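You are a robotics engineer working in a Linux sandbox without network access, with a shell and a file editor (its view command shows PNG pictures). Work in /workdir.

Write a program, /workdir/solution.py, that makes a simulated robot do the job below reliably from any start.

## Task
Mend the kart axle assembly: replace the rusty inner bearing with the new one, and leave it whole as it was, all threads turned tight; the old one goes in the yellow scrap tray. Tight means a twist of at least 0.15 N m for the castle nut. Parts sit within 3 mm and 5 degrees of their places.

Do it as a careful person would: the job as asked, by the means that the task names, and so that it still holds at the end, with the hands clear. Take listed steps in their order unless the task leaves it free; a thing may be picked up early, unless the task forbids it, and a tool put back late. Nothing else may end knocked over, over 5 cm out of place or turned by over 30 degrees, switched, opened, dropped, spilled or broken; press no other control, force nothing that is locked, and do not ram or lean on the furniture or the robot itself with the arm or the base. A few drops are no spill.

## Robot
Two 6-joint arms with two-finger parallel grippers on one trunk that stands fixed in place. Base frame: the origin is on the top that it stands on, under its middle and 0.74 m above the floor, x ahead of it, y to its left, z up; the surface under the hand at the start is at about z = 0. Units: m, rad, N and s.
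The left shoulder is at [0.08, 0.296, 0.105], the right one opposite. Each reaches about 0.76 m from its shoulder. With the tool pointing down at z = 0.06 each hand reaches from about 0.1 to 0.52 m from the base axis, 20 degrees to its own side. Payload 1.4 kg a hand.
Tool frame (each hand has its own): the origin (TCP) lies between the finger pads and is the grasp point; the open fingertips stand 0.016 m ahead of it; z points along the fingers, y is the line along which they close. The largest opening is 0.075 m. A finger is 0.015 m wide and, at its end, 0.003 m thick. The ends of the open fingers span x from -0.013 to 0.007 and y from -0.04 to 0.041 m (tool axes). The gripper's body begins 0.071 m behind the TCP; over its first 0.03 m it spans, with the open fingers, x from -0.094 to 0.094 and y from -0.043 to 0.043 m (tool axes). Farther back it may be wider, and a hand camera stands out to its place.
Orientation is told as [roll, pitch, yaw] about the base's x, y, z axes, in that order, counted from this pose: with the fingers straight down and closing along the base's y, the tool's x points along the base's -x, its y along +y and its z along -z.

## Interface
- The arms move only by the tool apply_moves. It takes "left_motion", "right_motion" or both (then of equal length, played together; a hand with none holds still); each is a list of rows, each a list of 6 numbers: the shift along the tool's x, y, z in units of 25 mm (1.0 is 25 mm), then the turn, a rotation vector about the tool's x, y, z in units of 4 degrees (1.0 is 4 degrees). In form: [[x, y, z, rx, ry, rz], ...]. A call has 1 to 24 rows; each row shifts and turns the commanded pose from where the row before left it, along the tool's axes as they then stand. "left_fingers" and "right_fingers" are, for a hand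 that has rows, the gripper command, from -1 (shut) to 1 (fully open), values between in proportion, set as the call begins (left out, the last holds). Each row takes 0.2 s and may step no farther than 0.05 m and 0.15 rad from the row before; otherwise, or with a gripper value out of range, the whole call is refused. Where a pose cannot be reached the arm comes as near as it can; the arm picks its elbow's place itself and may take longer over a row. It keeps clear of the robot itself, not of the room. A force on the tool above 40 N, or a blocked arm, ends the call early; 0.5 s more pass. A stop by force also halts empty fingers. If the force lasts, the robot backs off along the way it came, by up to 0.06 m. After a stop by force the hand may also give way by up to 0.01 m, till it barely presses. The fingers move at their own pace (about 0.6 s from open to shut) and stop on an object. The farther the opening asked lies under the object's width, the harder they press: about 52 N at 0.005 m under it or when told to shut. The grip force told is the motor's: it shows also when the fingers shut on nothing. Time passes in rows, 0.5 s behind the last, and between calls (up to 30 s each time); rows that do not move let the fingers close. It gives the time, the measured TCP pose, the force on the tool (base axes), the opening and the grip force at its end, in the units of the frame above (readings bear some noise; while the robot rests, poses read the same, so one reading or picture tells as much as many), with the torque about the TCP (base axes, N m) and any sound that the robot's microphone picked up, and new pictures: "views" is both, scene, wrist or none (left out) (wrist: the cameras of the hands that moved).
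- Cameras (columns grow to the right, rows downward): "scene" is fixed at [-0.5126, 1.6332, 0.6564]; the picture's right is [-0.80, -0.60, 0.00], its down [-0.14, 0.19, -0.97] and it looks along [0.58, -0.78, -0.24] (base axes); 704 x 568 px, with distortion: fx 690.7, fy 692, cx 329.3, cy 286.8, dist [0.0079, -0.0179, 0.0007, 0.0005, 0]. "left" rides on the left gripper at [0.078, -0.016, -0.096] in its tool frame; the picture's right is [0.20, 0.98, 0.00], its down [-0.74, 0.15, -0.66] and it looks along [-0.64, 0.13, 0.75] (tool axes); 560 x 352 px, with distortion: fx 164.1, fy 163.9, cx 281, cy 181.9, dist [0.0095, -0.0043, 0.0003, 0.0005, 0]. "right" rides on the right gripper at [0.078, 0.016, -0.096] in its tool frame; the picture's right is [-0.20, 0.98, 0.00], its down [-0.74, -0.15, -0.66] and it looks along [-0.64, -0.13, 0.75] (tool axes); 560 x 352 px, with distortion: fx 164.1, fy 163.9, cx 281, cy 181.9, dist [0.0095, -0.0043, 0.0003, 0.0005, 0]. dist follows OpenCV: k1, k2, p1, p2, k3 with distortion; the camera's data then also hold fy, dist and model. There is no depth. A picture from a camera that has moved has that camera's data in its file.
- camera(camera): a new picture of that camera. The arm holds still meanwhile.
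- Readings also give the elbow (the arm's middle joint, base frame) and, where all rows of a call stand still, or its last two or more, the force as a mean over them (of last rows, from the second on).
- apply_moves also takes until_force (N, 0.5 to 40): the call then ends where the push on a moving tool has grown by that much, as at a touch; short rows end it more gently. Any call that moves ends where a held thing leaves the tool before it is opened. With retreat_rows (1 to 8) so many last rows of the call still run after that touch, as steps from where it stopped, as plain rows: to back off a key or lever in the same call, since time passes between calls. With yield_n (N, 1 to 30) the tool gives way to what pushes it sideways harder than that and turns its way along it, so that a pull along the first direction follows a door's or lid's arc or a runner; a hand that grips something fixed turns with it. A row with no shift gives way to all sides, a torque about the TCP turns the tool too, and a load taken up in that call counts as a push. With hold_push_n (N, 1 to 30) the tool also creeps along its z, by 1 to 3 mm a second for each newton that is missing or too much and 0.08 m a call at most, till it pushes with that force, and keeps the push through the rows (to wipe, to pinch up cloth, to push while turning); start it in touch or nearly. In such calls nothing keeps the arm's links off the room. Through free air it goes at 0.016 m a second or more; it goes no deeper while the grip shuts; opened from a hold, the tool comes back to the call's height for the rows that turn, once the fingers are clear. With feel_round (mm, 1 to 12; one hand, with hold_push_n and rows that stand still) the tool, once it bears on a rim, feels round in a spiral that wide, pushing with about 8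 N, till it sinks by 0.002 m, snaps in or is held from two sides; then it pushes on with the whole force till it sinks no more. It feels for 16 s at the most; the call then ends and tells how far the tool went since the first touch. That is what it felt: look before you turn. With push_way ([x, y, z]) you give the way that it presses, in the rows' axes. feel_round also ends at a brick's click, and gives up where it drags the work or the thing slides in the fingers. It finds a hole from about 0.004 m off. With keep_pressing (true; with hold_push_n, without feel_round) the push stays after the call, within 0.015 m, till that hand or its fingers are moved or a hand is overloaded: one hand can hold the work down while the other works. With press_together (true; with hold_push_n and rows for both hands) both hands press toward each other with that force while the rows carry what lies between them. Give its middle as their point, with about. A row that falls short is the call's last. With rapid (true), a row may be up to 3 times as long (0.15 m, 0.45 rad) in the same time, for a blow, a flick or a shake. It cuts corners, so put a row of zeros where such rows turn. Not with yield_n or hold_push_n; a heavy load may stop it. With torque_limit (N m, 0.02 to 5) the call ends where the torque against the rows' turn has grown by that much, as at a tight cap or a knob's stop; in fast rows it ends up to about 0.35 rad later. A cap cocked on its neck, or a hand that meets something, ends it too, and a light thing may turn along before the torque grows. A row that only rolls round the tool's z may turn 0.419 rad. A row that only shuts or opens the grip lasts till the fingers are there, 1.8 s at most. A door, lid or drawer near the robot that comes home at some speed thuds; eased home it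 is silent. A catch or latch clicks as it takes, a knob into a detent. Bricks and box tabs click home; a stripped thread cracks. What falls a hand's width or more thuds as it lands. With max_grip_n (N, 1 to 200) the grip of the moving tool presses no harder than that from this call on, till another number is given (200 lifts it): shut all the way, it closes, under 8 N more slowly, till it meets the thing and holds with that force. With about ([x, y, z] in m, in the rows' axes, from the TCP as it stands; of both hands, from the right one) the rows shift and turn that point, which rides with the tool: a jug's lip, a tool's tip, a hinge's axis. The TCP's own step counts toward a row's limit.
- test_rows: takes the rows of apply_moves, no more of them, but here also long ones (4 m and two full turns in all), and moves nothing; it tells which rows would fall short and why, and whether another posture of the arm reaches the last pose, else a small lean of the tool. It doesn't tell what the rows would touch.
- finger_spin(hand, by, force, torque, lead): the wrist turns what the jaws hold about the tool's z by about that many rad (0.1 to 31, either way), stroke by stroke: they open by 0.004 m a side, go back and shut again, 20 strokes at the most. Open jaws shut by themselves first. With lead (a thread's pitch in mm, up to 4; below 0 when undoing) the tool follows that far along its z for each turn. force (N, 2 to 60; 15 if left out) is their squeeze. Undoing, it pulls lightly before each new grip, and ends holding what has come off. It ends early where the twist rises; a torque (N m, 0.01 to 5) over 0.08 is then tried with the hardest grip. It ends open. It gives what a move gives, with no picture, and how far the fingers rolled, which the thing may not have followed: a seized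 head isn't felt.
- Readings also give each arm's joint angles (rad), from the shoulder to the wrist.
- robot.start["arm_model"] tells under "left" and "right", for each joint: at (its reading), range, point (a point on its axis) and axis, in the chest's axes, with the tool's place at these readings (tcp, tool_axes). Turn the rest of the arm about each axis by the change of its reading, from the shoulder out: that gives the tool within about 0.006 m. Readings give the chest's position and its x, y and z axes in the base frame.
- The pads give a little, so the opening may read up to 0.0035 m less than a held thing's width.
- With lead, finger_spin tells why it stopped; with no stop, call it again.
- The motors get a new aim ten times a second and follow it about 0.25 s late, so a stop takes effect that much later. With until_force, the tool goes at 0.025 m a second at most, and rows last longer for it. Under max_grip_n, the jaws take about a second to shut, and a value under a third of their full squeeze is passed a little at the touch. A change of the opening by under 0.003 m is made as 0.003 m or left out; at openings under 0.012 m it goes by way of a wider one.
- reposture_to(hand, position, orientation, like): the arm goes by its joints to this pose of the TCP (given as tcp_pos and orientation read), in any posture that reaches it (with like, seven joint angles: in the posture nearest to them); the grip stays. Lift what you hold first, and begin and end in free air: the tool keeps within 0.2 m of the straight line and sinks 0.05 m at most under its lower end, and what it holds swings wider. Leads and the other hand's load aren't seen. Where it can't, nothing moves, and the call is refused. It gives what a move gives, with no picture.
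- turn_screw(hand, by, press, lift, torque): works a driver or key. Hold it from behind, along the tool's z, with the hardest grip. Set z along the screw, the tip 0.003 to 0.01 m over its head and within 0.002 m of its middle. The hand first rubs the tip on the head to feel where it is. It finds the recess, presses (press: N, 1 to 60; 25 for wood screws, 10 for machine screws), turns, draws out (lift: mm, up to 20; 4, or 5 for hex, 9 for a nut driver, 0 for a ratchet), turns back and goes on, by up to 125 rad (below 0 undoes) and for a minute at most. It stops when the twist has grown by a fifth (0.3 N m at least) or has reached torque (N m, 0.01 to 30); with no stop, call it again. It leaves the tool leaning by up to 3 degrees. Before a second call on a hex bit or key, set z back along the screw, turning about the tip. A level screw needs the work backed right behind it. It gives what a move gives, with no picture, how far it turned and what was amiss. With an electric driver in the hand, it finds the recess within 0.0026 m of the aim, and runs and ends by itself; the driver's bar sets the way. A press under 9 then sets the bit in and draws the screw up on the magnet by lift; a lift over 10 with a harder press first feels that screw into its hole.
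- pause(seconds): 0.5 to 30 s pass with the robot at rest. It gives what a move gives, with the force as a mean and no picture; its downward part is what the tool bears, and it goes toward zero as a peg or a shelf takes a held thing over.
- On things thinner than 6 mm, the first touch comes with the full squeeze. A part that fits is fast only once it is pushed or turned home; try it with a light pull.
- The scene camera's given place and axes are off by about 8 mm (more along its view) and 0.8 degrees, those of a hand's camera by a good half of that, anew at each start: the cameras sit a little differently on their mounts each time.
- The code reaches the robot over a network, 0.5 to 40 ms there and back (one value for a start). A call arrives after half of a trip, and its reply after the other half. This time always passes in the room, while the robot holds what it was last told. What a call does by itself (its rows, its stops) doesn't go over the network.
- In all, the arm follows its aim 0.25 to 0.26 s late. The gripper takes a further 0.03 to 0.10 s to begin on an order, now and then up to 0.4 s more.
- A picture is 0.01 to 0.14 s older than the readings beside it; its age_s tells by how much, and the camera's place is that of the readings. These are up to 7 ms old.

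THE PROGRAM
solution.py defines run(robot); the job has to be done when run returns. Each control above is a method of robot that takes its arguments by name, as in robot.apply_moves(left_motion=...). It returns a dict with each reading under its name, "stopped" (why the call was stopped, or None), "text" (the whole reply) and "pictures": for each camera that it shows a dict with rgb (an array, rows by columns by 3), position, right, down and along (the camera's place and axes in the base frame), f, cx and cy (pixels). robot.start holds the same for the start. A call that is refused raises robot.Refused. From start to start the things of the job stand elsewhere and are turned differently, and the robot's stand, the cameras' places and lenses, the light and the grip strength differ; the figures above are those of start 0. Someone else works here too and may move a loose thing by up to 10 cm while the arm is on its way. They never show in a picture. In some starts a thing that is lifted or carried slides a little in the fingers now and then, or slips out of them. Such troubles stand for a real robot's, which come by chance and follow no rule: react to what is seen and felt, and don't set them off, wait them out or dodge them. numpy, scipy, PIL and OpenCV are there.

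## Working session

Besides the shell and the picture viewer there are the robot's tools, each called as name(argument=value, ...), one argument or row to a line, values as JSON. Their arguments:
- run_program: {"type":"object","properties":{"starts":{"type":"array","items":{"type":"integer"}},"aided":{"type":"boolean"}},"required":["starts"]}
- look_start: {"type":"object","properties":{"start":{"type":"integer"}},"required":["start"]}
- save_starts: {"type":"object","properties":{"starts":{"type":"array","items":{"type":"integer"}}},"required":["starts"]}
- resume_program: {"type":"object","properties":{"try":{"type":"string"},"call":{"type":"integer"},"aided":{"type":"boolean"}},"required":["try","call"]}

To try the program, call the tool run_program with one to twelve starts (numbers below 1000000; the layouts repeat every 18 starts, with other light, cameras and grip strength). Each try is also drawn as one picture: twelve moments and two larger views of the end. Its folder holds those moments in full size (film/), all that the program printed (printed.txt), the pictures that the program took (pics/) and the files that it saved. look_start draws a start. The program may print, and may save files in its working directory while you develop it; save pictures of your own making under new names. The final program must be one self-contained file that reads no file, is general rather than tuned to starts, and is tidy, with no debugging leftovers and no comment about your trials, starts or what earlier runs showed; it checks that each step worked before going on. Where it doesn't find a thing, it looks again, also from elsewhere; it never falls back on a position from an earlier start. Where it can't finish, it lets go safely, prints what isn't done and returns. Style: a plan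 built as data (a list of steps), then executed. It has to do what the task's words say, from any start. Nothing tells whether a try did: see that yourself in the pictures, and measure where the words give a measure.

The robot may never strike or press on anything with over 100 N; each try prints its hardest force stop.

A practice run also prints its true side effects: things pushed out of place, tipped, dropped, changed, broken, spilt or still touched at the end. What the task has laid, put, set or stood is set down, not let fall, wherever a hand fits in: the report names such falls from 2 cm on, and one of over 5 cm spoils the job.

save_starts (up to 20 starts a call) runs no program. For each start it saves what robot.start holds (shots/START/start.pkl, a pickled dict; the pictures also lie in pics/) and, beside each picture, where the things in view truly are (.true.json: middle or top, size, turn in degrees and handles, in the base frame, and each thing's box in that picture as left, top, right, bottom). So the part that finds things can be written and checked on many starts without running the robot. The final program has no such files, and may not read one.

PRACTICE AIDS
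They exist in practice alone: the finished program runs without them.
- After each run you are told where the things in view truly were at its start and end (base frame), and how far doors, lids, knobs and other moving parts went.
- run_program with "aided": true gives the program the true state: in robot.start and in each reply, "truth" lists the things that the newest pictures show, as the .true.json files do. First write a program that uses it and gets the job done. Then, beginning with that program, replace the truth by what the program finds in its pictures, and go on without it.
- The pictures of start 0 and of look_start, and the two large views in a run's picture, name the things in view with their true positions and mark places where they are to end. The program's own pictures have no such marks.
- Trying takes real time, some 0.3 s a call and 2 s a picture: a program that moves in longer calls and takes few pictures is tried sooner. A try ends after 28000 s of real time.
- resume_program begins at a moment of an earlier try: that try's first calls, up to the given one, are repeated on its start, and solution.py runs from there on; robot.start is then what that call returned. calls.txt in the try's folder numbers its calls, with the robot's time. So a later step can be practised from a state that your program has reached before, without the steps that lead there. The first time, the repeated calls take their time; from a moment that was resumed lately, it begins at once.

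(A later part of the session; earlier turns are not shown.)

View /workdir/tmp/ov0.png

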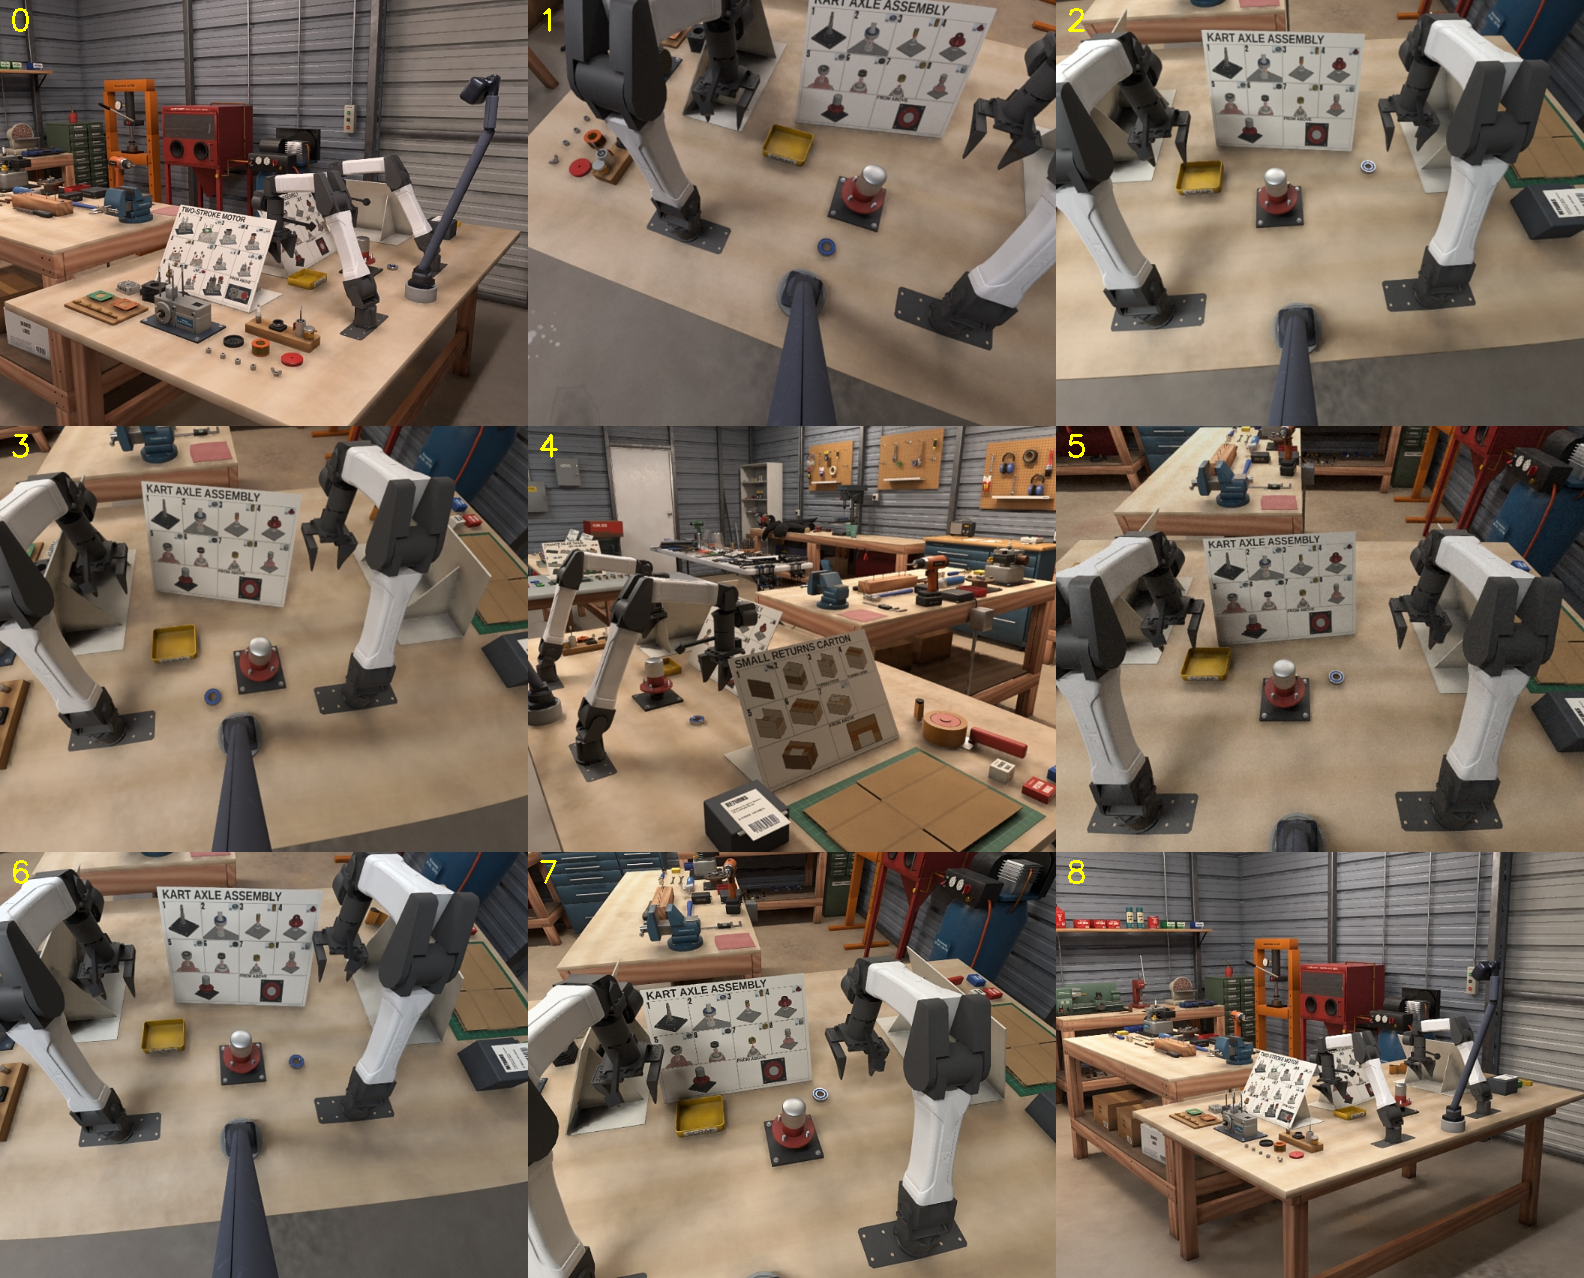

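View /workdir/tmp/ov1.png

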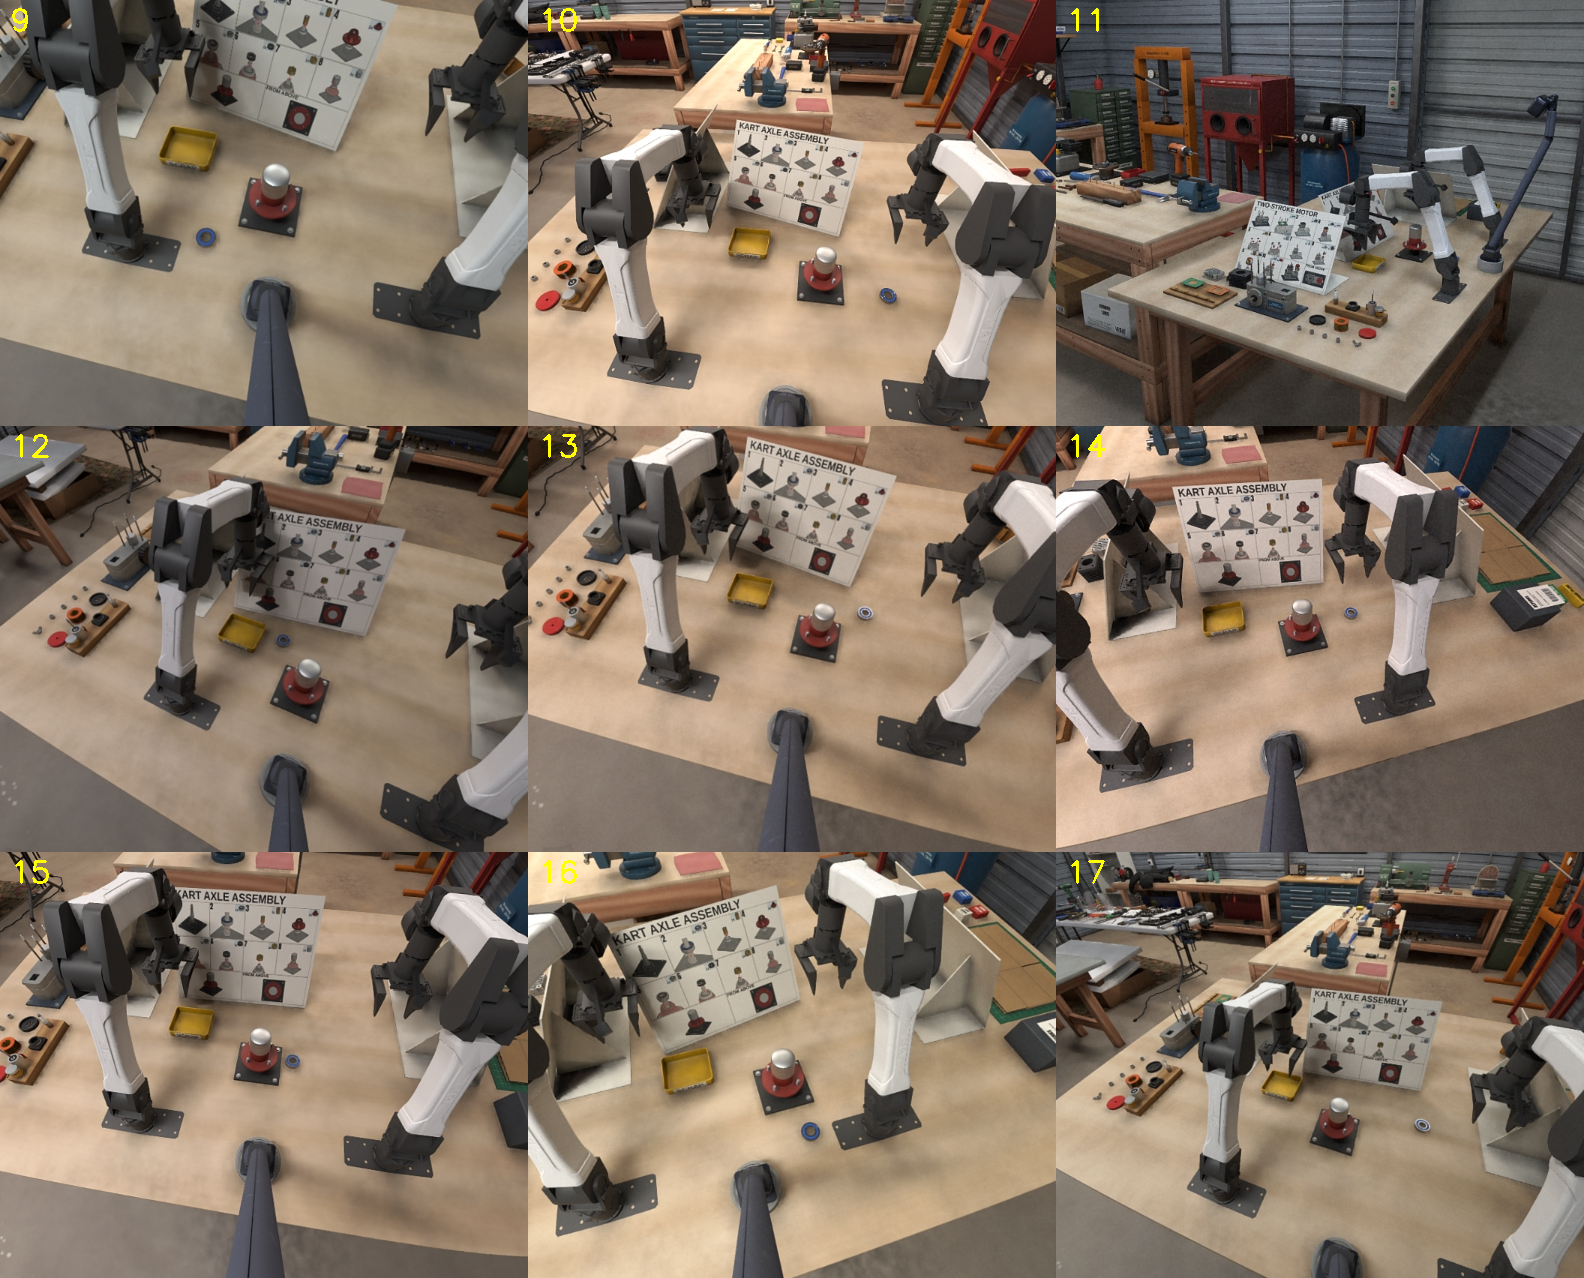

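```bash
cd /workdir; cat > tmp/lf.py <<'E'
import cv2, json, numpy as np
out=[]
for s in (7,16,5,2):
    im=cv2.imread(f'shots/{s}/pics/000_scene.png')
    t=json.load(open(f'shots/{s}/pics/000_scene.true.json'))['things']
    b=[x for x in t if x['name']=='kart axle leaflet'][0]['box']
    b=[max(0,v) for v in b]
    out.append(cv2.resize(im[b[1]:b[3],b[0]:b[2]],(900,700),interpolation=cv2.INTER_CUBIC))
cv2.imwrite('tmp/lf.png',np.vstack([np.hstack(out[:2]),np.hstack(out[2:])]))
E
python3 tmp/lf.py; cat shots/1/pics/000_scene.json; python3 -c "
import pickle
d=pickle.load(open('/workdir/shots/1/start.pkl','rb')); print(d.keys())"; pip list 2>/dev/null | head -40
```

```text
{"position": [-0.099, 0.022, 0.6133], "right": [0.3401, -0.9404, 0.0], "down": [-0.8535, -0.3087, -0.4198], "along": [0.3948, 0.1428, -0.9076], "f": 352.2, "cx": 329.3, "cy": 286.8, "fy": 352.9, "dist": [0.0079, -0.0179, 0.0007, 0.0005, 0], "model": "radial", "age_s": 0.074}dict_keys(['stopped', 'text', 'time', 'left_tcp_pos', 'left_orientation', 'left_force', 'left_ft_torque', 'left_gripper_width', 'left_gripper_force', 'left_joint angles', 'left_elbow', 'right_tcp_pos', 'right_orientation', 'right_force', 'right_ft_torque', 'right_gripper_width', 'right_gripper_force', 'right_joint angles', 'right_elbow', 'chest position', 'chest axes', 'head pan, tilt', 'pictures', 'arm_model'])
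```

View /workdir/tmp/lf.png

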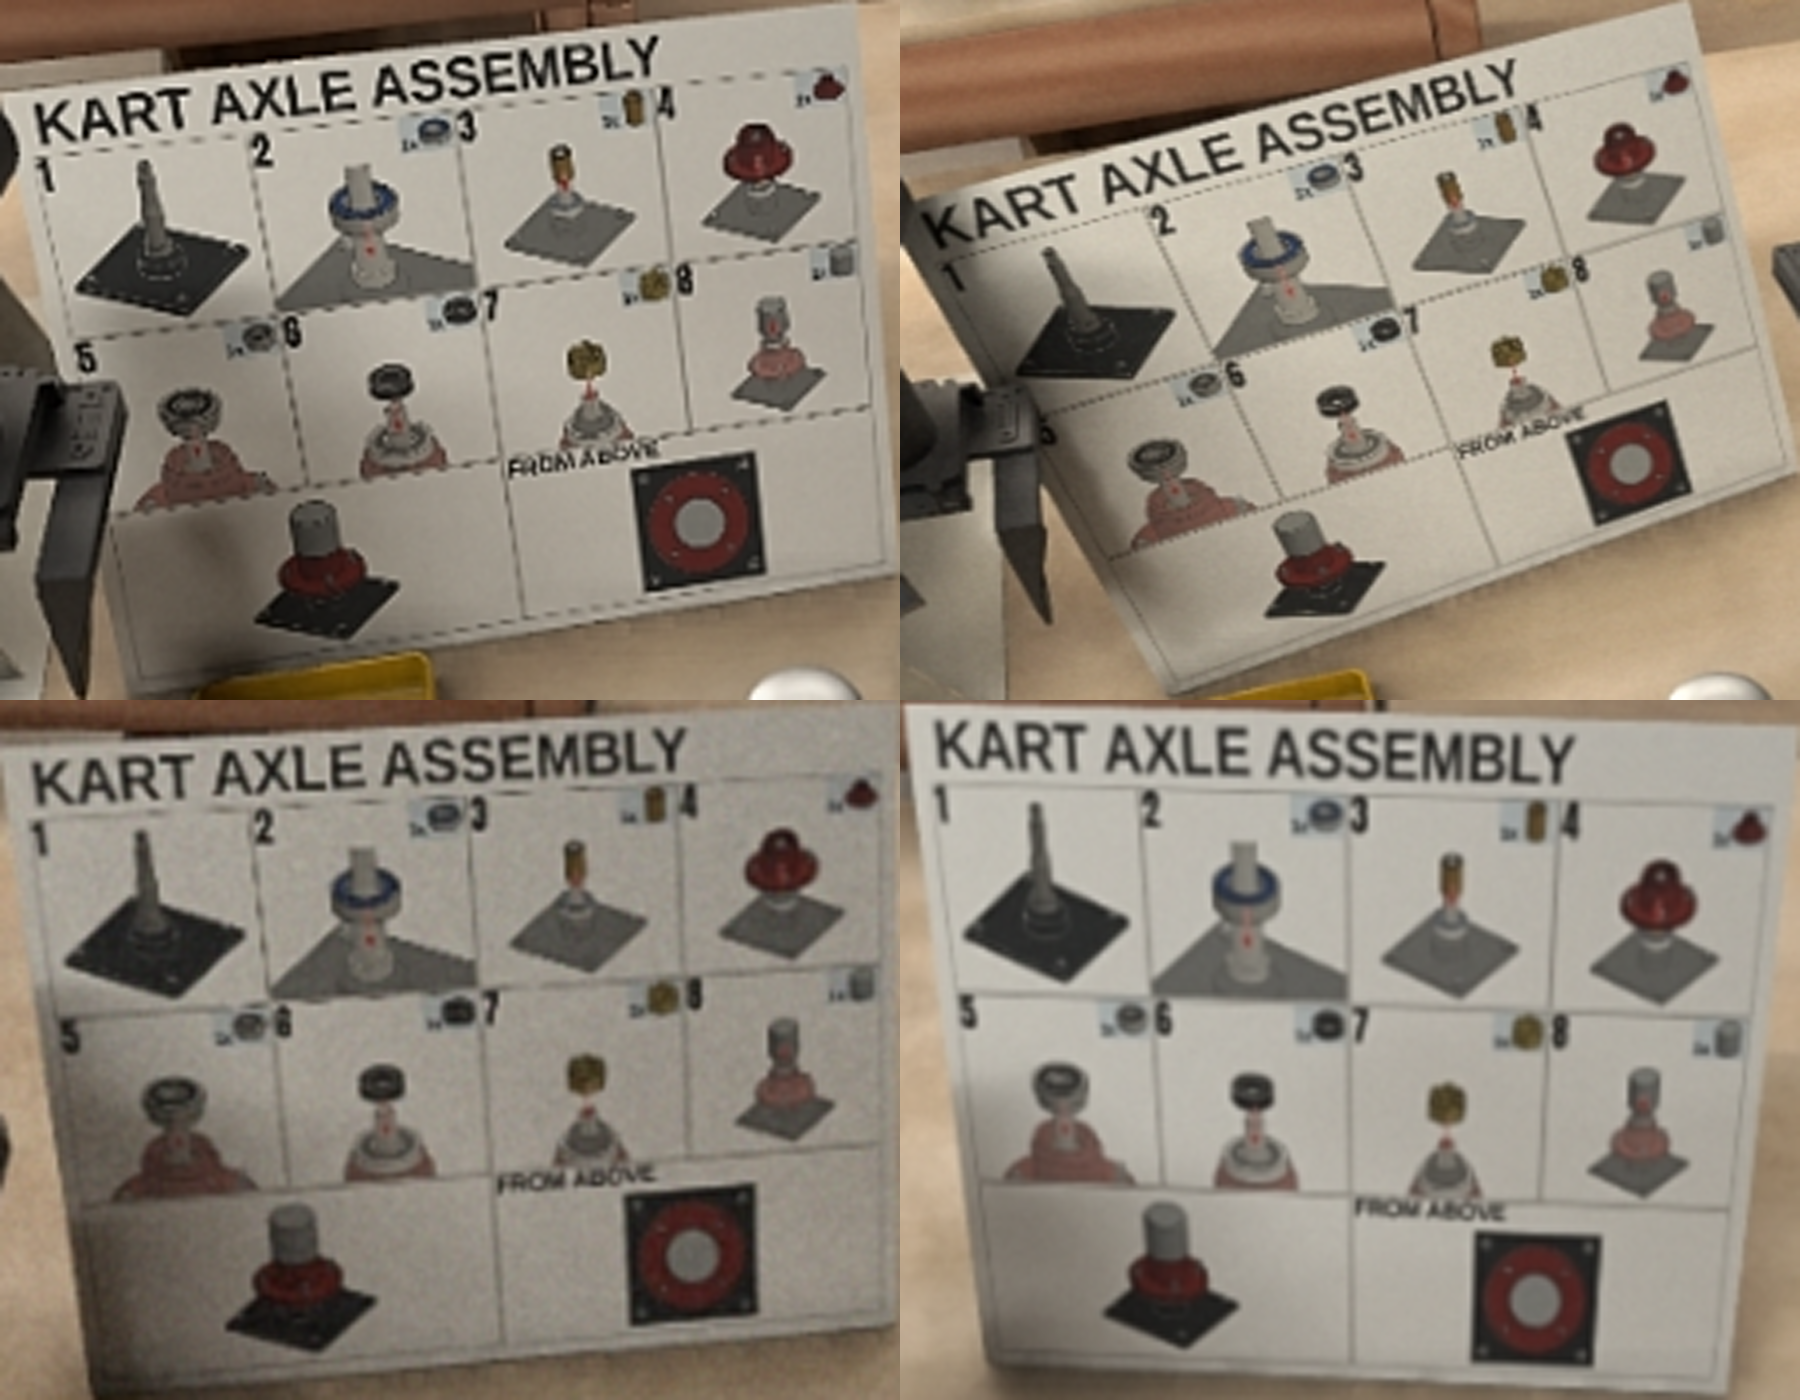

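```bash
cd /workdir; mkdir -p dev; cat > dev/base.py <<'E'
import math, pickle, time
import numpy as np
import cv2
from scipy.spatial.transform import Rotation as Rot
from scipy.optimize import least_squares

DOWN = np.diag([-1.0, 1.0, -1.0])
def rotv(v): return cv2.Rodrigues(np.asarray(v, float))[0]
def logr(R): return Rot.from_matrix(R).as_rotvec()
def from_rpy(o): return Rot.from_euler('xyz', o).as_matrix() @ DOWN
def to_rpy(R): return Rot.from_matrix(R @ DOWN).as_euler('xyz')
def tool(yaw, tilt=0.0): return rotv([0, 0, yaw]) @ rotv([0, -tilt, 0]) @ DOWN
J = [0, 1, 3, 4, 5, 6]

class Kin:
    def __init__(s, start, side):
        m = start['arm_model'][side]
        c = np.array(start['chest position'])
        s.at = np.array(m['at'])[J]; s.rng = np.array(m['range'])[J]
        s.pt = np.array(m['point'])[J] + c
        s.ax = np.array(m['axis'])[J]; s.ax /= np.linalg.norm(s.ax, axis=1)[:, None]
        s.p0 = np.array(m['tcp']) + c
        s.R0 = Rot.from_matrix(np.array(m['tool_axes']).T).as_matrix()
    def fk(s, q, full=False):
        R = np.eye(3); t = np.zeros(3); pts = []; axs = []
        for i in range(6):
            pts.append(R @ s.pt[i] + t); axs.append(R @ s.ax[i])
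            Ri = rotv(s.ax[i] * (q[i] - s.at[i]))
            t = t + R @ (s.pt[i] - Ri @ s.pt[i]); R = R @ Ri
        if full: return R @ s.p0 + t, R @ s.R0, np.array(pts), np.array(axs)
        return R @ s.p0 + t, R @ s.R0
    def ik(s, p, R, q=None):
        q = s.at.copy() if q is None else np.array(q, float)
        for _ in range(60):
            a, Ra, pts, axs = s.fk(q, True)
            e = np.r_[p - a, 0.3 * logr(R @ Ra.T)]
            if np.abs(e).max() < 1e-5: break
            Jm = np.vstack([np.cross(axs, a - pts).T, 0.3 * axs.T])
            d = np.linalg.solve(Jm.T @ Jm + 1e-5 * np.eye(6), Jm.T @ e)
            q += d * min(1, 0.4 / np.abs(d).max())
        margin = np.minimum(q - s.rng[:, 0], s.rng[:, 1] - q).min()
        return q, (margin if np.abs(e).max() < 1e-3 else -9)

def rows_between(p, R, p2, R2, step=0.02, turn=0.1, n=None):
    w = logr(R.T @ R2)
    if n is None: n = max(1, int(math.ceil(max(np.linalg.norm(p2 - p) / step, np.linalg.norm(w) / turn))))
    rows = []
    for i in range(n):
        Ri = R @ rotv(w * i / n)
        rows.append(list(Ri.T @ (p2 - p) / n / 0.025) + list(w / n / math.radians(4)))
    return [[float(x) for x in r] for r in rows]

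LOG = []
def keep(tag, r, **kw):
    LOG.append(dict(tag=tag, r={k: v for k, v in r.items()}, **kw))
def save():
    pickle.dump(LOG, open('log.pkl', 'wb'))

class Arm:
    def __init__(s, robot, side, start=None):
        s.robot, s.side = robot, side
        s.r = robot.start
        if 'arm_model' in robot.start: s.kin = Kin(robot.start, side)
        s.p, s.R = s.pose()
    def pose(s): return np.array(s.r[s.side + '_tcp_pos']), from_rpy(s.r[s.side + '_orientation'])
    def q(s): return np.array(s.r[s.side + '_joint angles'])[J]
    def go(s, p, R=None, step=0.02, turn=0.1, fingers=None, still=0, tag='', **kw):
        p = np.array(p, float); R = s.R if R is None else R
        rows = rows_between(s.p, s.R, p, R, step, turn) + [[0.0] * 6] * still
        while rows:
            a = {s.side + '_motion': rows[:24]}; rows = rows[24:]
            if fingers is not None: a[s.side + '_fingers'] = fingers
            k = dict(kw)
            if rows: k.pop('views', None)
            s.r = s.robot.apply_moves(**a, **k)
            if s.r['stopped']: break
        s.p, s.R = p, R
        keep(tag, s.r, cmd=(p, R), side=s.side)
        s.show(tag)
        return s.r
    def show(s, tag=''):
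        a, Ra = s.pose()
        print(tag, 't', s.r['time'], 'cmd', np.round(s.p, 4), 'err mm', np.round((a - s.p) * 1000, 1), 'deg', np.round(np.degrees(logr(Ra @ s.R.T)), 1), 'F', s.r[s.side + '_force'], 'w', s.r[s.side + '_gripper_width'], s.r['stopped'] or '')
E
cat > tmp/reach.py <<'E'
import sys; sys.path.insert(0,'dev')
from base import *
d=pickle.load(open('shots/1/start.pkl','rb'))
k=Kin(d,'right')
for tilt in (-4,0,4,10,15,20,25,30):
  for dy in (0,45,90,-90):
    if dy and tilt>4: continue
    o=[]
    for r in (0.18,0.22,0.26,0.3,0.34,0.38,0.42,0.46,0.5,0.54):
        best=0; q=None
        for z in np.arange(0,0.35,0.005):
            q,m=k.ik(np.array([0.06+r,-0.3,z]),rotv([0,-math.radians(tilt),0])@tool(math.radians(dy)),q)
            if m>0: best=z
            elif best: break
        o.append(int(best*1000))
    print(tilt,dy,o)
E
python3 tmp/reach.py
cat > dev/e1.py <<'E'
def run(robot):
    print([m for m in dir(robot) if not m.startswith('_')])
    keep('start', robot.start)
    H = np.array([t for t in robot.start['truth'] if t['name']=='kart hub'][0]['centre']) if isinstance(robot.start['truth'], list) else np.array([t for t in robot.start['truth']['things'] if t['name']=='kart hub'][0]['centre'])
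    a = Arm(robot, 'right')
    az = math.atan2(H[1]+0.3, H[0]-0.06)
    u = np.array([math.cos(az), math.sin(az), 0]); v = np.array([-u[1], u[0], 0]); Z = np.array([0,0,1.]); H[2] = 0
    a.go(a.p, tag='zero'); print(a.r['text'])
    a.go(a.p, tag='zero'); a.go(a.p, tag='zero')
    a.go([0.32,-0.3,0.19], tool(0,0.3), tag='up')
    a.go(a.p, tag='zero'); a.go(a.p, tag='zero')
    for (du,dv,z,dy,t) in [(0,0,0.21,0,20),(0.04,0,0.21,0,20),(-0.04,0,0.19,0,15),(0,0,0.17,0,20),(0,0,0.17,40,10),(0,0,0.17,-40,10),(0.0,0.06,0.18,0,15),(0.0,-0.06,0.18,0,15),(-0.06,0,0.16,0,0),(-0.06,0,0.10,0,20),(-0.08,0,0.06,0,20),(-0.08,0,0.18,0,20)]:
        a.go(H+u*du+v*dv+Z*z, tool(az+math.radians(dy), math.radians(t)), views='both', tag='view')
    print(a.r['text'])
    for f in (0.5,0,-0.5,-1,1):
        a.go(a.p, fingers=f, still=3, views='wrist', tag='fingers')
    save()
E
cat dev/base.py dev/e1.py > solution.py
```

```text
-4 0 [160, 165, 160, 150, 130, 100, 60, 0, 0, 0]
-4 45 [160, 165, 160, 150, 135, 110, 75, 10, 0, 0]
-4 90 [150, 160, 160, 155, 145, 125, 100, 60, 0, 0]
-4 -90 [150, 160, 160, 155, 145, 125, 100, 60, 0, 0]
0 0 [175, 180, 175, 165, 150, 125, 90, 30, 0, 0]
0 45 [170, 175, 175, 170, 155, 135, 100, 50, 0, 0]
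0 90 [165, 175, 180, 175, 165, 150, 125, 90, 35, 0]
0 -90 [165, 175, 180, 175, 165, 150, 125, 90, 35, 0]
4 0 [185, 190, 190, 185, 170, 150, 115, 65, 0, 0]
4 45 [185, 190, 195, 190, 175, 155, 130, 85, 5, 0]
4 90 [175, 190, 195, 195, 185, 175, 155, 120, 75, 0]
4 -90 [175, 190, 195, 195, 185, 175, 155, 120, 75, 0]
10 0 [205, 215, 215, 210, 200, 185, 155, 115, 45, 0]
15 0 [220, 235, 235, 235, 225, 210, 185, 150, 95, 0]
20 0 [240, 250, 260, 255, 250, 235, 215, 185, 135, 55]
25 0 [260, 275, 280, 280, 275, 265, 245, 215, 170, 105]
30 0 [280, 295, 305, 305, 300, 290, 270, 240, 205, 150]
```

run_program(
  starts=[1],
  aided=true,
)

```text
start 1: the program ran to its end; ended at 35 s after 23 calls; force stops 0; side effects: none; picture: runs/003_start1/film.png
truly, at the start (base frame, m): new bearing middle [0.124, -0.026, 0.006], turned 114.0 degrees; kart hub middle [0.265, -0.07, 0.066], turned -90.0 degrees; dust cap middle [0.265, -0.07, 0.11], turned -90.0 degrees; yellow scrap tray top [0.37, 0.15, 0.004], turned -90.0 degrees; yellow scrap tray middle [0.37, 0.15, 0.014], turned -90.0 degrees; new spark plug middle [0.288, 0.565, 0.049], turned 180.0 degrees; reed block middle [0.222, 0.565, 0.027], turned 180.0 degrees; carton leaflet middle [0.49, -0.571, 0.133], turned 0.0 degrees; parts block middle [0.21, 0.565, 0.013], turned 180.0 degrees; motor leaflet middle [0.59, 0.391, 0.133], turned 180.0 degrees; small carburetor middle [0.135, 0.565, 0.064], turned 180.0 degrees; kart axle leaflet middle [0.601, -0.028, 0.133], turned -79.0 degrees; filter dish middle [0.3, 0.665, 0.006], turned 180.0 degrees; pleated filter middle [0.21, 0.665, 0.014], turned 180.0 degrees; filter cover middle [0.12, 0.655, 0.005], turned 180.0 degrees
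truly, at the end (base frame, m): new bearing middle [0.124, -0.026, 0.006], turned 114.0 degrees; kart hub middle [0.265, -0.07, 0.066], turned -90.0 degrees; dust cap middle [0.265, -0.07, 0.11], turned -90.0 degrees; yellow scrap tray top [0.37, 0.15, 0.004], turned -90.0 degrees; yellow scrap tray middle [0.37, 0.15, 0.014], turned -90.0 degrees; new spark plug middle [0.288, 0.565, 0.049], turned 180.0 degrees; reed block middle [0.222, 0.565, 0.027], turned 180.0 degrees; parts block middle [0.21, 0.565, 0.013], turned 180.0 degrees; motor leaflet middle [0.59, 0.391, 0.133], turned 180.0 degrees; small carburetor middle [0.135, 0.565, 0.064], turned 180.0 degrees; filter dish middle [0.3, 0.665, 0.006], turned 180.0 degrees; pleated filter middle [0.21, 0.665, 0.014], turned 180.0 degrees; kart axle leaflet middle [0.601, -0.028, 0.133], turned -79.0 degrees; filter cover middle [0.12, 0.655, 0.005], turned 180.0 degrees
 err mm [1.5 2.2 0. ] deg [ 0.1  0.1 -0.3] F [3.1, 3.6, 3.6] w 0.075 
view t 12.1 cmd [ 0.265 -0.07   0.17 ] err mm [ 1.  -0.6  4.1] deg [ 0.2 -0.3 -0.2] F [0.0, -0.7, 1.4] w 0.075 
view t 14.2 cmd [ 0.265 -0.07   0.17 ] err mm [ 1.1 -2.3 -0.5] deg [ 0.1 -0.3 -0.8] F [-2.8, -3.1, -1.6] w 0.075 
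view t 17.6 cmd [ 0.265 -0.07   0.17 ] err mm [-0.8  1.8 -0.7] deg [0.2 0.2 0.5] F [-1.5, -1.0, -1.9] w 0.075 
view t 19.7 cmd [ 0.2202 -0.0301  0.18  ] err mm [ 2.2  0.3 -1.7] deg [-0.8  0.  -0.9] F [2.3, 3.8, 1.9] w 0.075 
view t 21.5 cmd [ 0.3098 -0.1099  0.18  ] err mm [-0.6 -1.9 -0.1] deg [ 0.  -0.2 -0.1] F [-5.0, -2.3, -4.1] w 0.075 
view t 23.1 cmd [ 0.2251 -0.1148  0.16  ] err mm [ 2.5  2.4 -1.1] deg [0.4 0.5 0.1] F [2.8, 3.6, 2.6] w 0.075 
view t 24.4 cmd [ 0.2251 -0.1148  0.1   ] err mm [0.8 2.  0.3] deg [-0.5  0.1 -0.4] F [1.0, 2.9, 2.4] w 0.075 
view t 25.5 cmd [ 0.2118 -0.1297  0.06  ] err mm [0.5 1.1 0. ] deg [-0.4  0.2 -0.4] F [1.3, 2.1, 1.5] w 0.075 
view t 27.3 cmd [ 0.2118 -0.1297  0.18  ] err mm [ 0.3 -1.2 -1.3] deg [-0.1 -0.1 -0.2] F [-0.6, -2.3, -3.8] w 0.075 
time: 27.3
left_tcp_pos: [0.3054, 0.2961, 0.1209]
left_orientation: [-0.007, 0.009, 0.0]
left_force: [0.4, 0.2, 0.4]
left_ft_torque: [0.0, 0.0, -0.01]
left_gripper_width: 0.075
left_gripper_force: 0.0
left_joint angles: [0.009, 0.073, 0.0, 1.768, 1.309, 1.564, 0.01]
left_elbow: [0.0991, 0.2999, 0.3682]
right_tcp_pos: [0.2121, -0.1309, 0.1787]
right_orientation: [-0.002, -0.349, 0.84]
right_force: [-0.6, -2.3, -3.8]
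right_ft_torque: [0.03, -0.06, 0.0]
right_gripper_width: 0.075
right_gripper_force: 0.0
right_joint angles: [0.84, -0.3, 0.0, 1.862, 1.23, 1.573, -0.002]
right_elbow: [0.0212, -0.3429, 0.357]
right joints allow a turn about the tool's z of: [2.269, -2.269]
chest position: [-0.0, -0.0002, 0.1049]
chest axes: [[1.0, 0.0, 0.0], [0.0, 1.0, 0.0], [0.0, 0.0, 1.0]]
head pan, tilt: [0.347, 1.138]
fingers t 28.8 cmd [ 0.2118 -0.1297  0.18  ] err mm [ 0.2 -0.3 -0.7] deg [ 0.  -0.2 -0. ] F [-0.9, -2.7, -2.6] w 0.0561 
fingers t 30.4 cmd [ 0.2118 -0.1297  0.18  ] err mm [ 0.3 -0.4 -0.6] deg [-0.  -0.2 -0. ] F [-1.1, -1.6, -1.5] w 0.038 
fingers t 31.9 cmd [ 0.2118 -0.1297  0.18  ] err mm [ 0.  -0.8 -0.9] deg [-0.2  0.  -0.1] F [-0.7, -0.8, -1.6] w 0.0189 
fingers t 33.4 cmd [ 0.2118 -0.1297  0.18  ] err mm [ 0.  -0.6 -1. ] deg [-0.3  0.1 -0.1] F [-0.8, -1.8, -2.2] w 0.0 
fingers t 35.1 cmd [ 0.2118 -0.1297  0.18  ] err mm [ 0.3 -0.8 -1.1] deg [-0.3  0.1 -0.1] F [-1.0, -1.2, -1.9] w 0.0748
```

```bash
cd /workdir; ls runs/003_start1 runs/003_start1/pics | head -70 | tr '\n' ' '; head -c 2800 runs/003_start1/printed.txt; cat > tmp/sheet.py <<'E'
import sys, glob, cv2, numpy as np
# sheet.py out cols scale files...
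out, cols, sc = sys.argv[1], int(sys.argv[2]), float(sys.argv[3])
ims=[]
for f in sys.argv[4:]:
    im=cv2.imread(f); im=cv2.resize(im,None,fx=sc,fy=sc,interpolation=cv2.INTER_CUBIC if sc>1 else cv2.INTER_AREA)
    cv2.putText(im,f.split('/')[-1][:-4],(5,15),0,0.5,(0,255,255),1); ims.append(im)
h=max(i.shape[0] for i in ims); w=max(i.shape[1] for i in ims)
ims=[cv2.copyMakeBorder(i,0,h-i.shape[0],0,w-i.shape[1],0) for i in ims]
while len(ims)%cols: ims.append(np.zeros_like(ims[0]))
cv2.imwrite(out,np.vstack([np.hstack(ims[i:i+cols]) for i in range(0,len(ims),cols)]))
E
python3 tmp/sheet.py tmp/s.png 3 1 $(ls runs/003_start1/pics/*right.png | sed -n '2,13p')
```

```text
runs/003_start1: calls.txt film film.png log.pkl pics printed.txt solution.py  runs/003_start1/pics: 000_left.json 000_left.png 000_right.json 000_right.png 000_scene.json 000_scene.png 008_right.json 008_right.png 008_scene.json 008_scene.png 009_right.json 009_right.png 009_scene.json 009_scene.png 010_right.json 010_right.png 010_scene.json 010_scene.png 011_right.json 011_right.png 011_scene.json 011_scene.png 012_right.json 012_right.png 012_scene.json 012_scene.png 013_right.json 013_right.png 013_scene.json 013_scene.png 014_right.json 014_right.png 014_scene.json 014_scene.png 015_right.json 015_right.png 015_scene.json 015_scene.png 016_right.json 016_right.png 016_scene.json 016_scene.png 017_right.json 017_right.png 017_scene.json 017_scene.png 018_right.json 018_right.png 018_scene.json 018_scene.png 019_right.json 019_right.png 019_scene.json 019_scene.png 020_right.json 020_right.png 021_right.json 021_right.png 022_right.json 022_right.png ['Refused', 'start']
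zero t 0.8 cmd [ 0.3978 -0.2953  0.1208] err mm [ 0.1  0.3 -0.1] deg [ 0.1  0.  -0. ] F [-0.4, 0.6, 0.7] w 0.075 
time: 0.8
left_tcp_pos: [0.3054, 0.2961, 0.1208]
left_orientation: [-0.007, 0.009, 0.0]
left_force: [0.5, -0.3, -0.4]
left_mean force: [-0.1, -0.12, 0.25]
left_ft_torque: [0.0, 0.04, 0.01]
left_gripper_width: 0.075
left_gripper_force: 0.0
left_joint angles: [0.009, 0.073, 0.0, 1.768, 1.309, 1.564, 0.01]
left_elbow: [0.0991, 0.2999, 0.3682]
right_tcp_pos: [0.3979, -0.295, 0.1207]
right_orientation: [0.01, 0.024, 0.002]
right_force: [-0.4, 0.6, 0.7]
right_mean force: [0.3, 0.26, 0.0]
right_ft_torque: [-0.02, -0.04, 0.03]
right_gripper_width: 0.075
right_gripper_force: 0.0
right_joint angles: [0.009, 0.454, 0.0, 1.286, 1.424, 1.56, 0.007]
right_elbow: [0.1962, -0.2989, 0.342]
right joints allow a turn about the tool's z of: [2.094, -2.094]
chest position: [-0.0, -0.0002, 0.1049]
chest axes: [[1.0, 0.0, 0.0], [0.0, 1.0, 0.0], [0.0, 0.0, 1.0]]
head pan, tilt: [0.347, 1.138]
zero t 1.5 cmd [ 0.3978 -0.2953  0.1208] err mm [ 0.1  0.3 -0.1] deg [ 0.1  0.  -0. ] F [0.4, -0.1, -0.6] w 0.075 
zero t 2.2 cmd [ 0.3978 -0.2953  0.1208] err mm [ 0.1  0.3 -0.1] deg [ 0.1  0.  -0. ] F [-0.5, 0.4, 0.8] w 0.075 
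up t 3.9 cmd [ 0.32 -0.3   0.19] err mm [-0.6  0.5 -1.9] deg [ 0.1  0.3 -0.3] F [3.0, 0.5, 2.6] w 0.075 
zero t 4.6 cmd [ 0.32 -0.3   0.19] err mm [-0.6  0.4 -1.9] deg [ 0.   0.3 -0.3] F [1.4, -0.2, 1.4] w 0.075 
zero t 5.3 cmd [ 0.32 -0.3   0.19] err mm [-0.6  0.4 -1.9] deg [ 0.   0.3 -0.3] F [1.9, 0.5, 1.6] w 0.075 
view t 8.3 cmd [ 0.265 -0.07   0.21 ] err mm [ 1.5 -0.9  0.5] deg [ 0.2 -0.  -0.9] F [-3.2, -3.8, -5.2] w 0.075 
view t 9.4 cmd [ 0.2916 -0.0401  0.21  ] err mm [ 1.8 -1.9 -0.6] deg [ 0.4 -0.2 -0.5] F [-3.1, -3.6, -4.7] w 0.075 
view t 10.9 cmd [ 0.2384 -0.0999  0.19  ] err mm [1.5 2.2 0. ] deg [ 0.1  0.1 -0.3] F [3.1, 3.6, 3.6] w 0.075 
view t 12.1 cmd [ 0.265 -0.07   0.17 ] err mm [ 1.  -0.6  4.1] deg [ 0.2 -0.3 -0.2] F [0.0, -0.7, 1.4] w 0.075 
view t 14.2 cmd [ 0.265 -0.07   0.17 ] err mm [ 1.1 -2.3 -0.5] deg [ 0.1 -0.3 -0.8] F [-2.8, -3.1, -1.6] w 0.075 
view t 17.6 cmd [ 0.265 -0.07   0.17 ] err mm [-0.8  1.8 -0.7] deg [0.2 0.2 0.5] F [-1.5, -1.0, -1.9] w 0.075 
view t 19.7 cmd [ 0.2202 -0.0301  0.18  ] err mm [ 2.2  0.3 -1.7] deg [-0.8  0.  -0.9] F [2.3, 3.8, 1.9] w 0.075 
view t 21.5 cmd [ 0.3098 -0.1099  0.18  ] err mm [-0.6 -1.9 -0.1] deg [ 0.  -0.2 -0.1] F [-5.0, -2.3, -4.1] w 0.075 
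view t 23.1 cmd [ 0.2251 -0.1148  0.16  ] err mm [ 2.5  2.4 -1.1] deg [0.4 0.5 0.1] F [2.8, 3.6, 2.6] w 0.075 
view t 24.4 cmd [ 0.2251 -0.1148  0.1   ] err mm [0.8 2.  0.3] deg [-0.5  0.1 -0.4] F [1.0, 2.9, 2.4] w 0.075 
view t 25.5 cmd [ 0.2118 -0.1297  0.06  ] err mm [0.5 1.1 0. ] deg [-0.4  0.2 -0.4] F [1.3, 2.1, 1.5] w 
```

View /workdir/tmp/s.png

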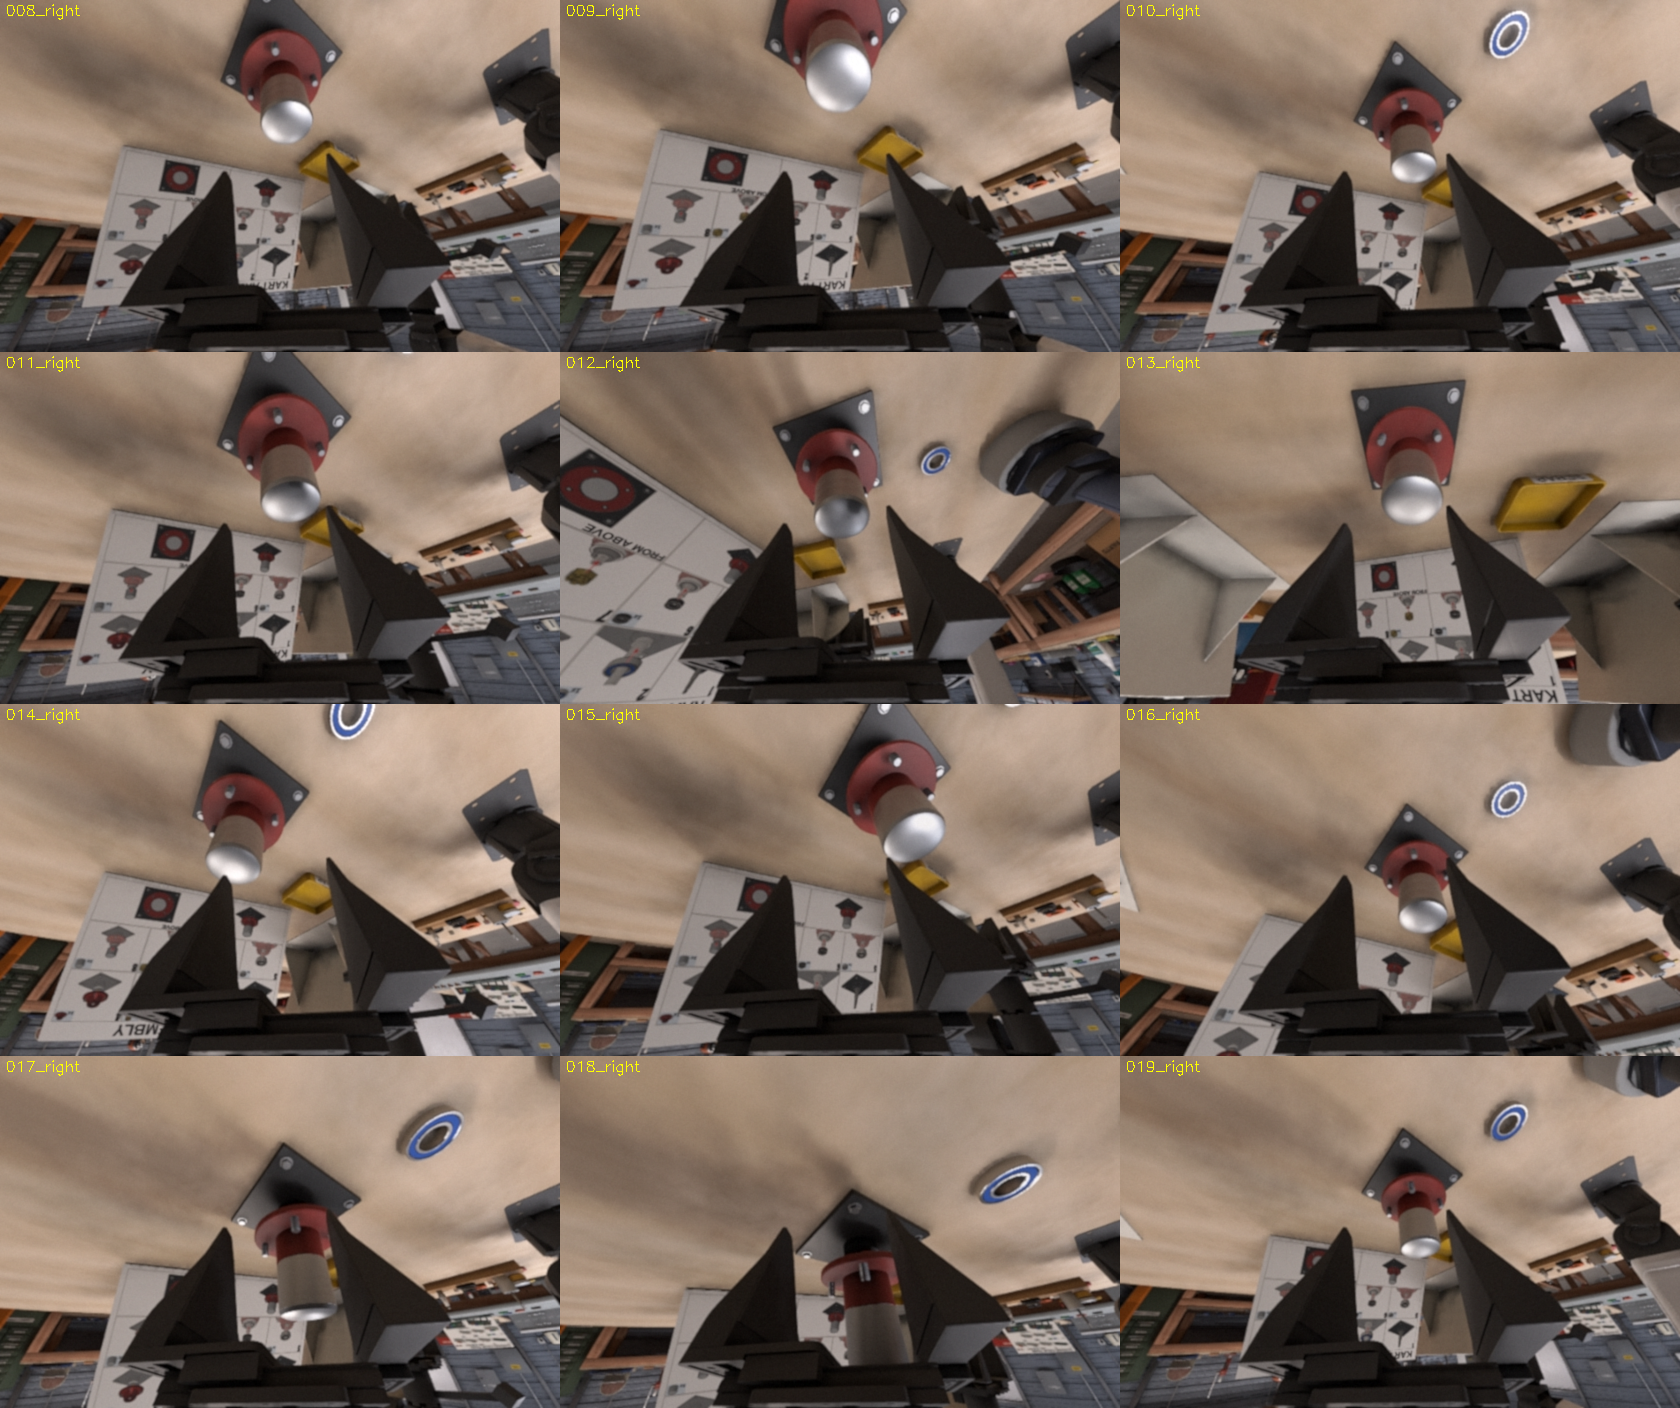

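```bash
cd /workdir; cat >> dev/base.py <<'E'

class Cam:
    def __init__(s, pic, p=None, R=None):
        s.pic = pic
        s.p = np.array(pic['position'], float) if p is None else p
        s.R = Rot.from_matrix(np.array([pic['right'], pic['down'], pic['along']]).T).as_matrix() if R is None else R
        s.K = np.array([[pic['f'], 0, pic['cx']], [0, pic.get('fy', pic['f']), pic['cy']], [0, 0, 1.0]])
        s.d = np.array(pic.get('dist', [0] * 5), float)
    def project(s, P):
        c = (np.asarray(P, float) - s.p) @ s.R
        z = np.maximum(c[..., 2], 1e-3)
        x, y = c[..., 0] / z, c[..., 1] / z
        r2 = np.minimum(x * x + y * y, 5); k1, k2, p1, p2, k3 = s.d
        g = 1 + r2 * (k1 + r2 * (k2 + r2 * k3))
        return np.stack([(x * g + 2 * p1 * x * y + p2 * (r2 + 2 * x * x)) * s.K[0, 0] + s.K[0, 2],
                         (y * g + p1 * (r2 + 2 * y * y) + 2 * p2 * x * y) * s.K[1, 1] + s.K[1, 2]], -1)
    def ray(s, uv):
        n = cv2.undistortPoints(np.asarray(uv, float).reshape(-1, 1, 2), s.K, s.d).reshape(-1, 2)
        return np.c_[n, np.ones(len(n))] @ s.R.T
    def hit(s, uv, z):
        d = s.ray(uv)
        return s.p + d * ((z - s.p[2]) / d[:, 2])[:, None]
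E
cat > tmp/z.py <<'E'
import sys; sys.path.insert(0,'dev')
from base import *
L=pickle.load(open('runs/003_start1/log.pkl','rb'))
V=[e for e in L if e['tag']=='view']
print(V[0]['r'].keys()); print(V[0]['r']['truth'] if isinstance(V[0]['r']['truth'],dict) else V[0]['r']['truth'][:2])
out=[]
H=np.array([0.265,-0.07,0])
for i in (0,3,4,5,9,10):
    pic=V[i]['r']['pictures']['right']; c=Cam(pic)
    m=c.project(H+[0,0,0.06]).astype(int); S=3
    im=cv2.resize(pic['rgb'][:,:,::-1],None,fx=S,fy=S,interpolation=cv2.INTER_CUBIC)
    def dr(P,col): cv2.polylines(im,[((c.project(P)+.5)*S).astype(np.int32)],True,col,1)
    a=np.linspace(0,6.283,40)
    dr(H+np.array([[1,1,0],[1,-1,0],[-1,-1,0],[-1,1,0]])*0.06+[0,0,0.006],(0,255,0))
    dr(H+np.c_[0.026*np.cos(a),0.026*np.sin(a),a*0+0.13],(0,255,0))
    im=cv2.copyMakeBorder(im,300,300,300,300,0)
    out.append(im[m[1]*S:m[1]*S+600,m[0]*S+30:m[0]*S+570])
cv2.imwrite('tmp/s.png',np.vstack([np.hstack(out[:3]),np.hstack(out[3:])]))
E
python3 tmp/z.py
```

```text
dict_keys(['stopped', 'text', 'time', 'left_tcp_pos', 'left_orientation', 'left_force', 'left_ft_torque', 'left_gripper_width', 'left_gripper_force', 'left_joint angles', 'left_elbow', 'right_tcp_pos', 'right_orientation', 'right_force', 'right_ft_torque', 'right_gripper_width', 'right_gripper_force', 'right_joint angles', 'right_elbow', "right joints allow a turn about the tool's z of", 'chest position', 'chest axes', 'head pan, tilt', 'truth', 'pictures'])
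[{'name': 'new bearing', 'centre': [0.124, -0.026, 0.006], 'size': [0.042, 0.042, 0.012], 'yaw': 114.0, 'tilt': 0, 'foot_top_z': [0.0, 0.012]}, {'name': 'kart hub', 'centre': [0.265, -0.07, 0.066], 'size': [0.1, 0.095, 0.055], 'yaw': -90.0, 'tilt': 0, 'foot_top_z': [0.038, 0.093]}]
```

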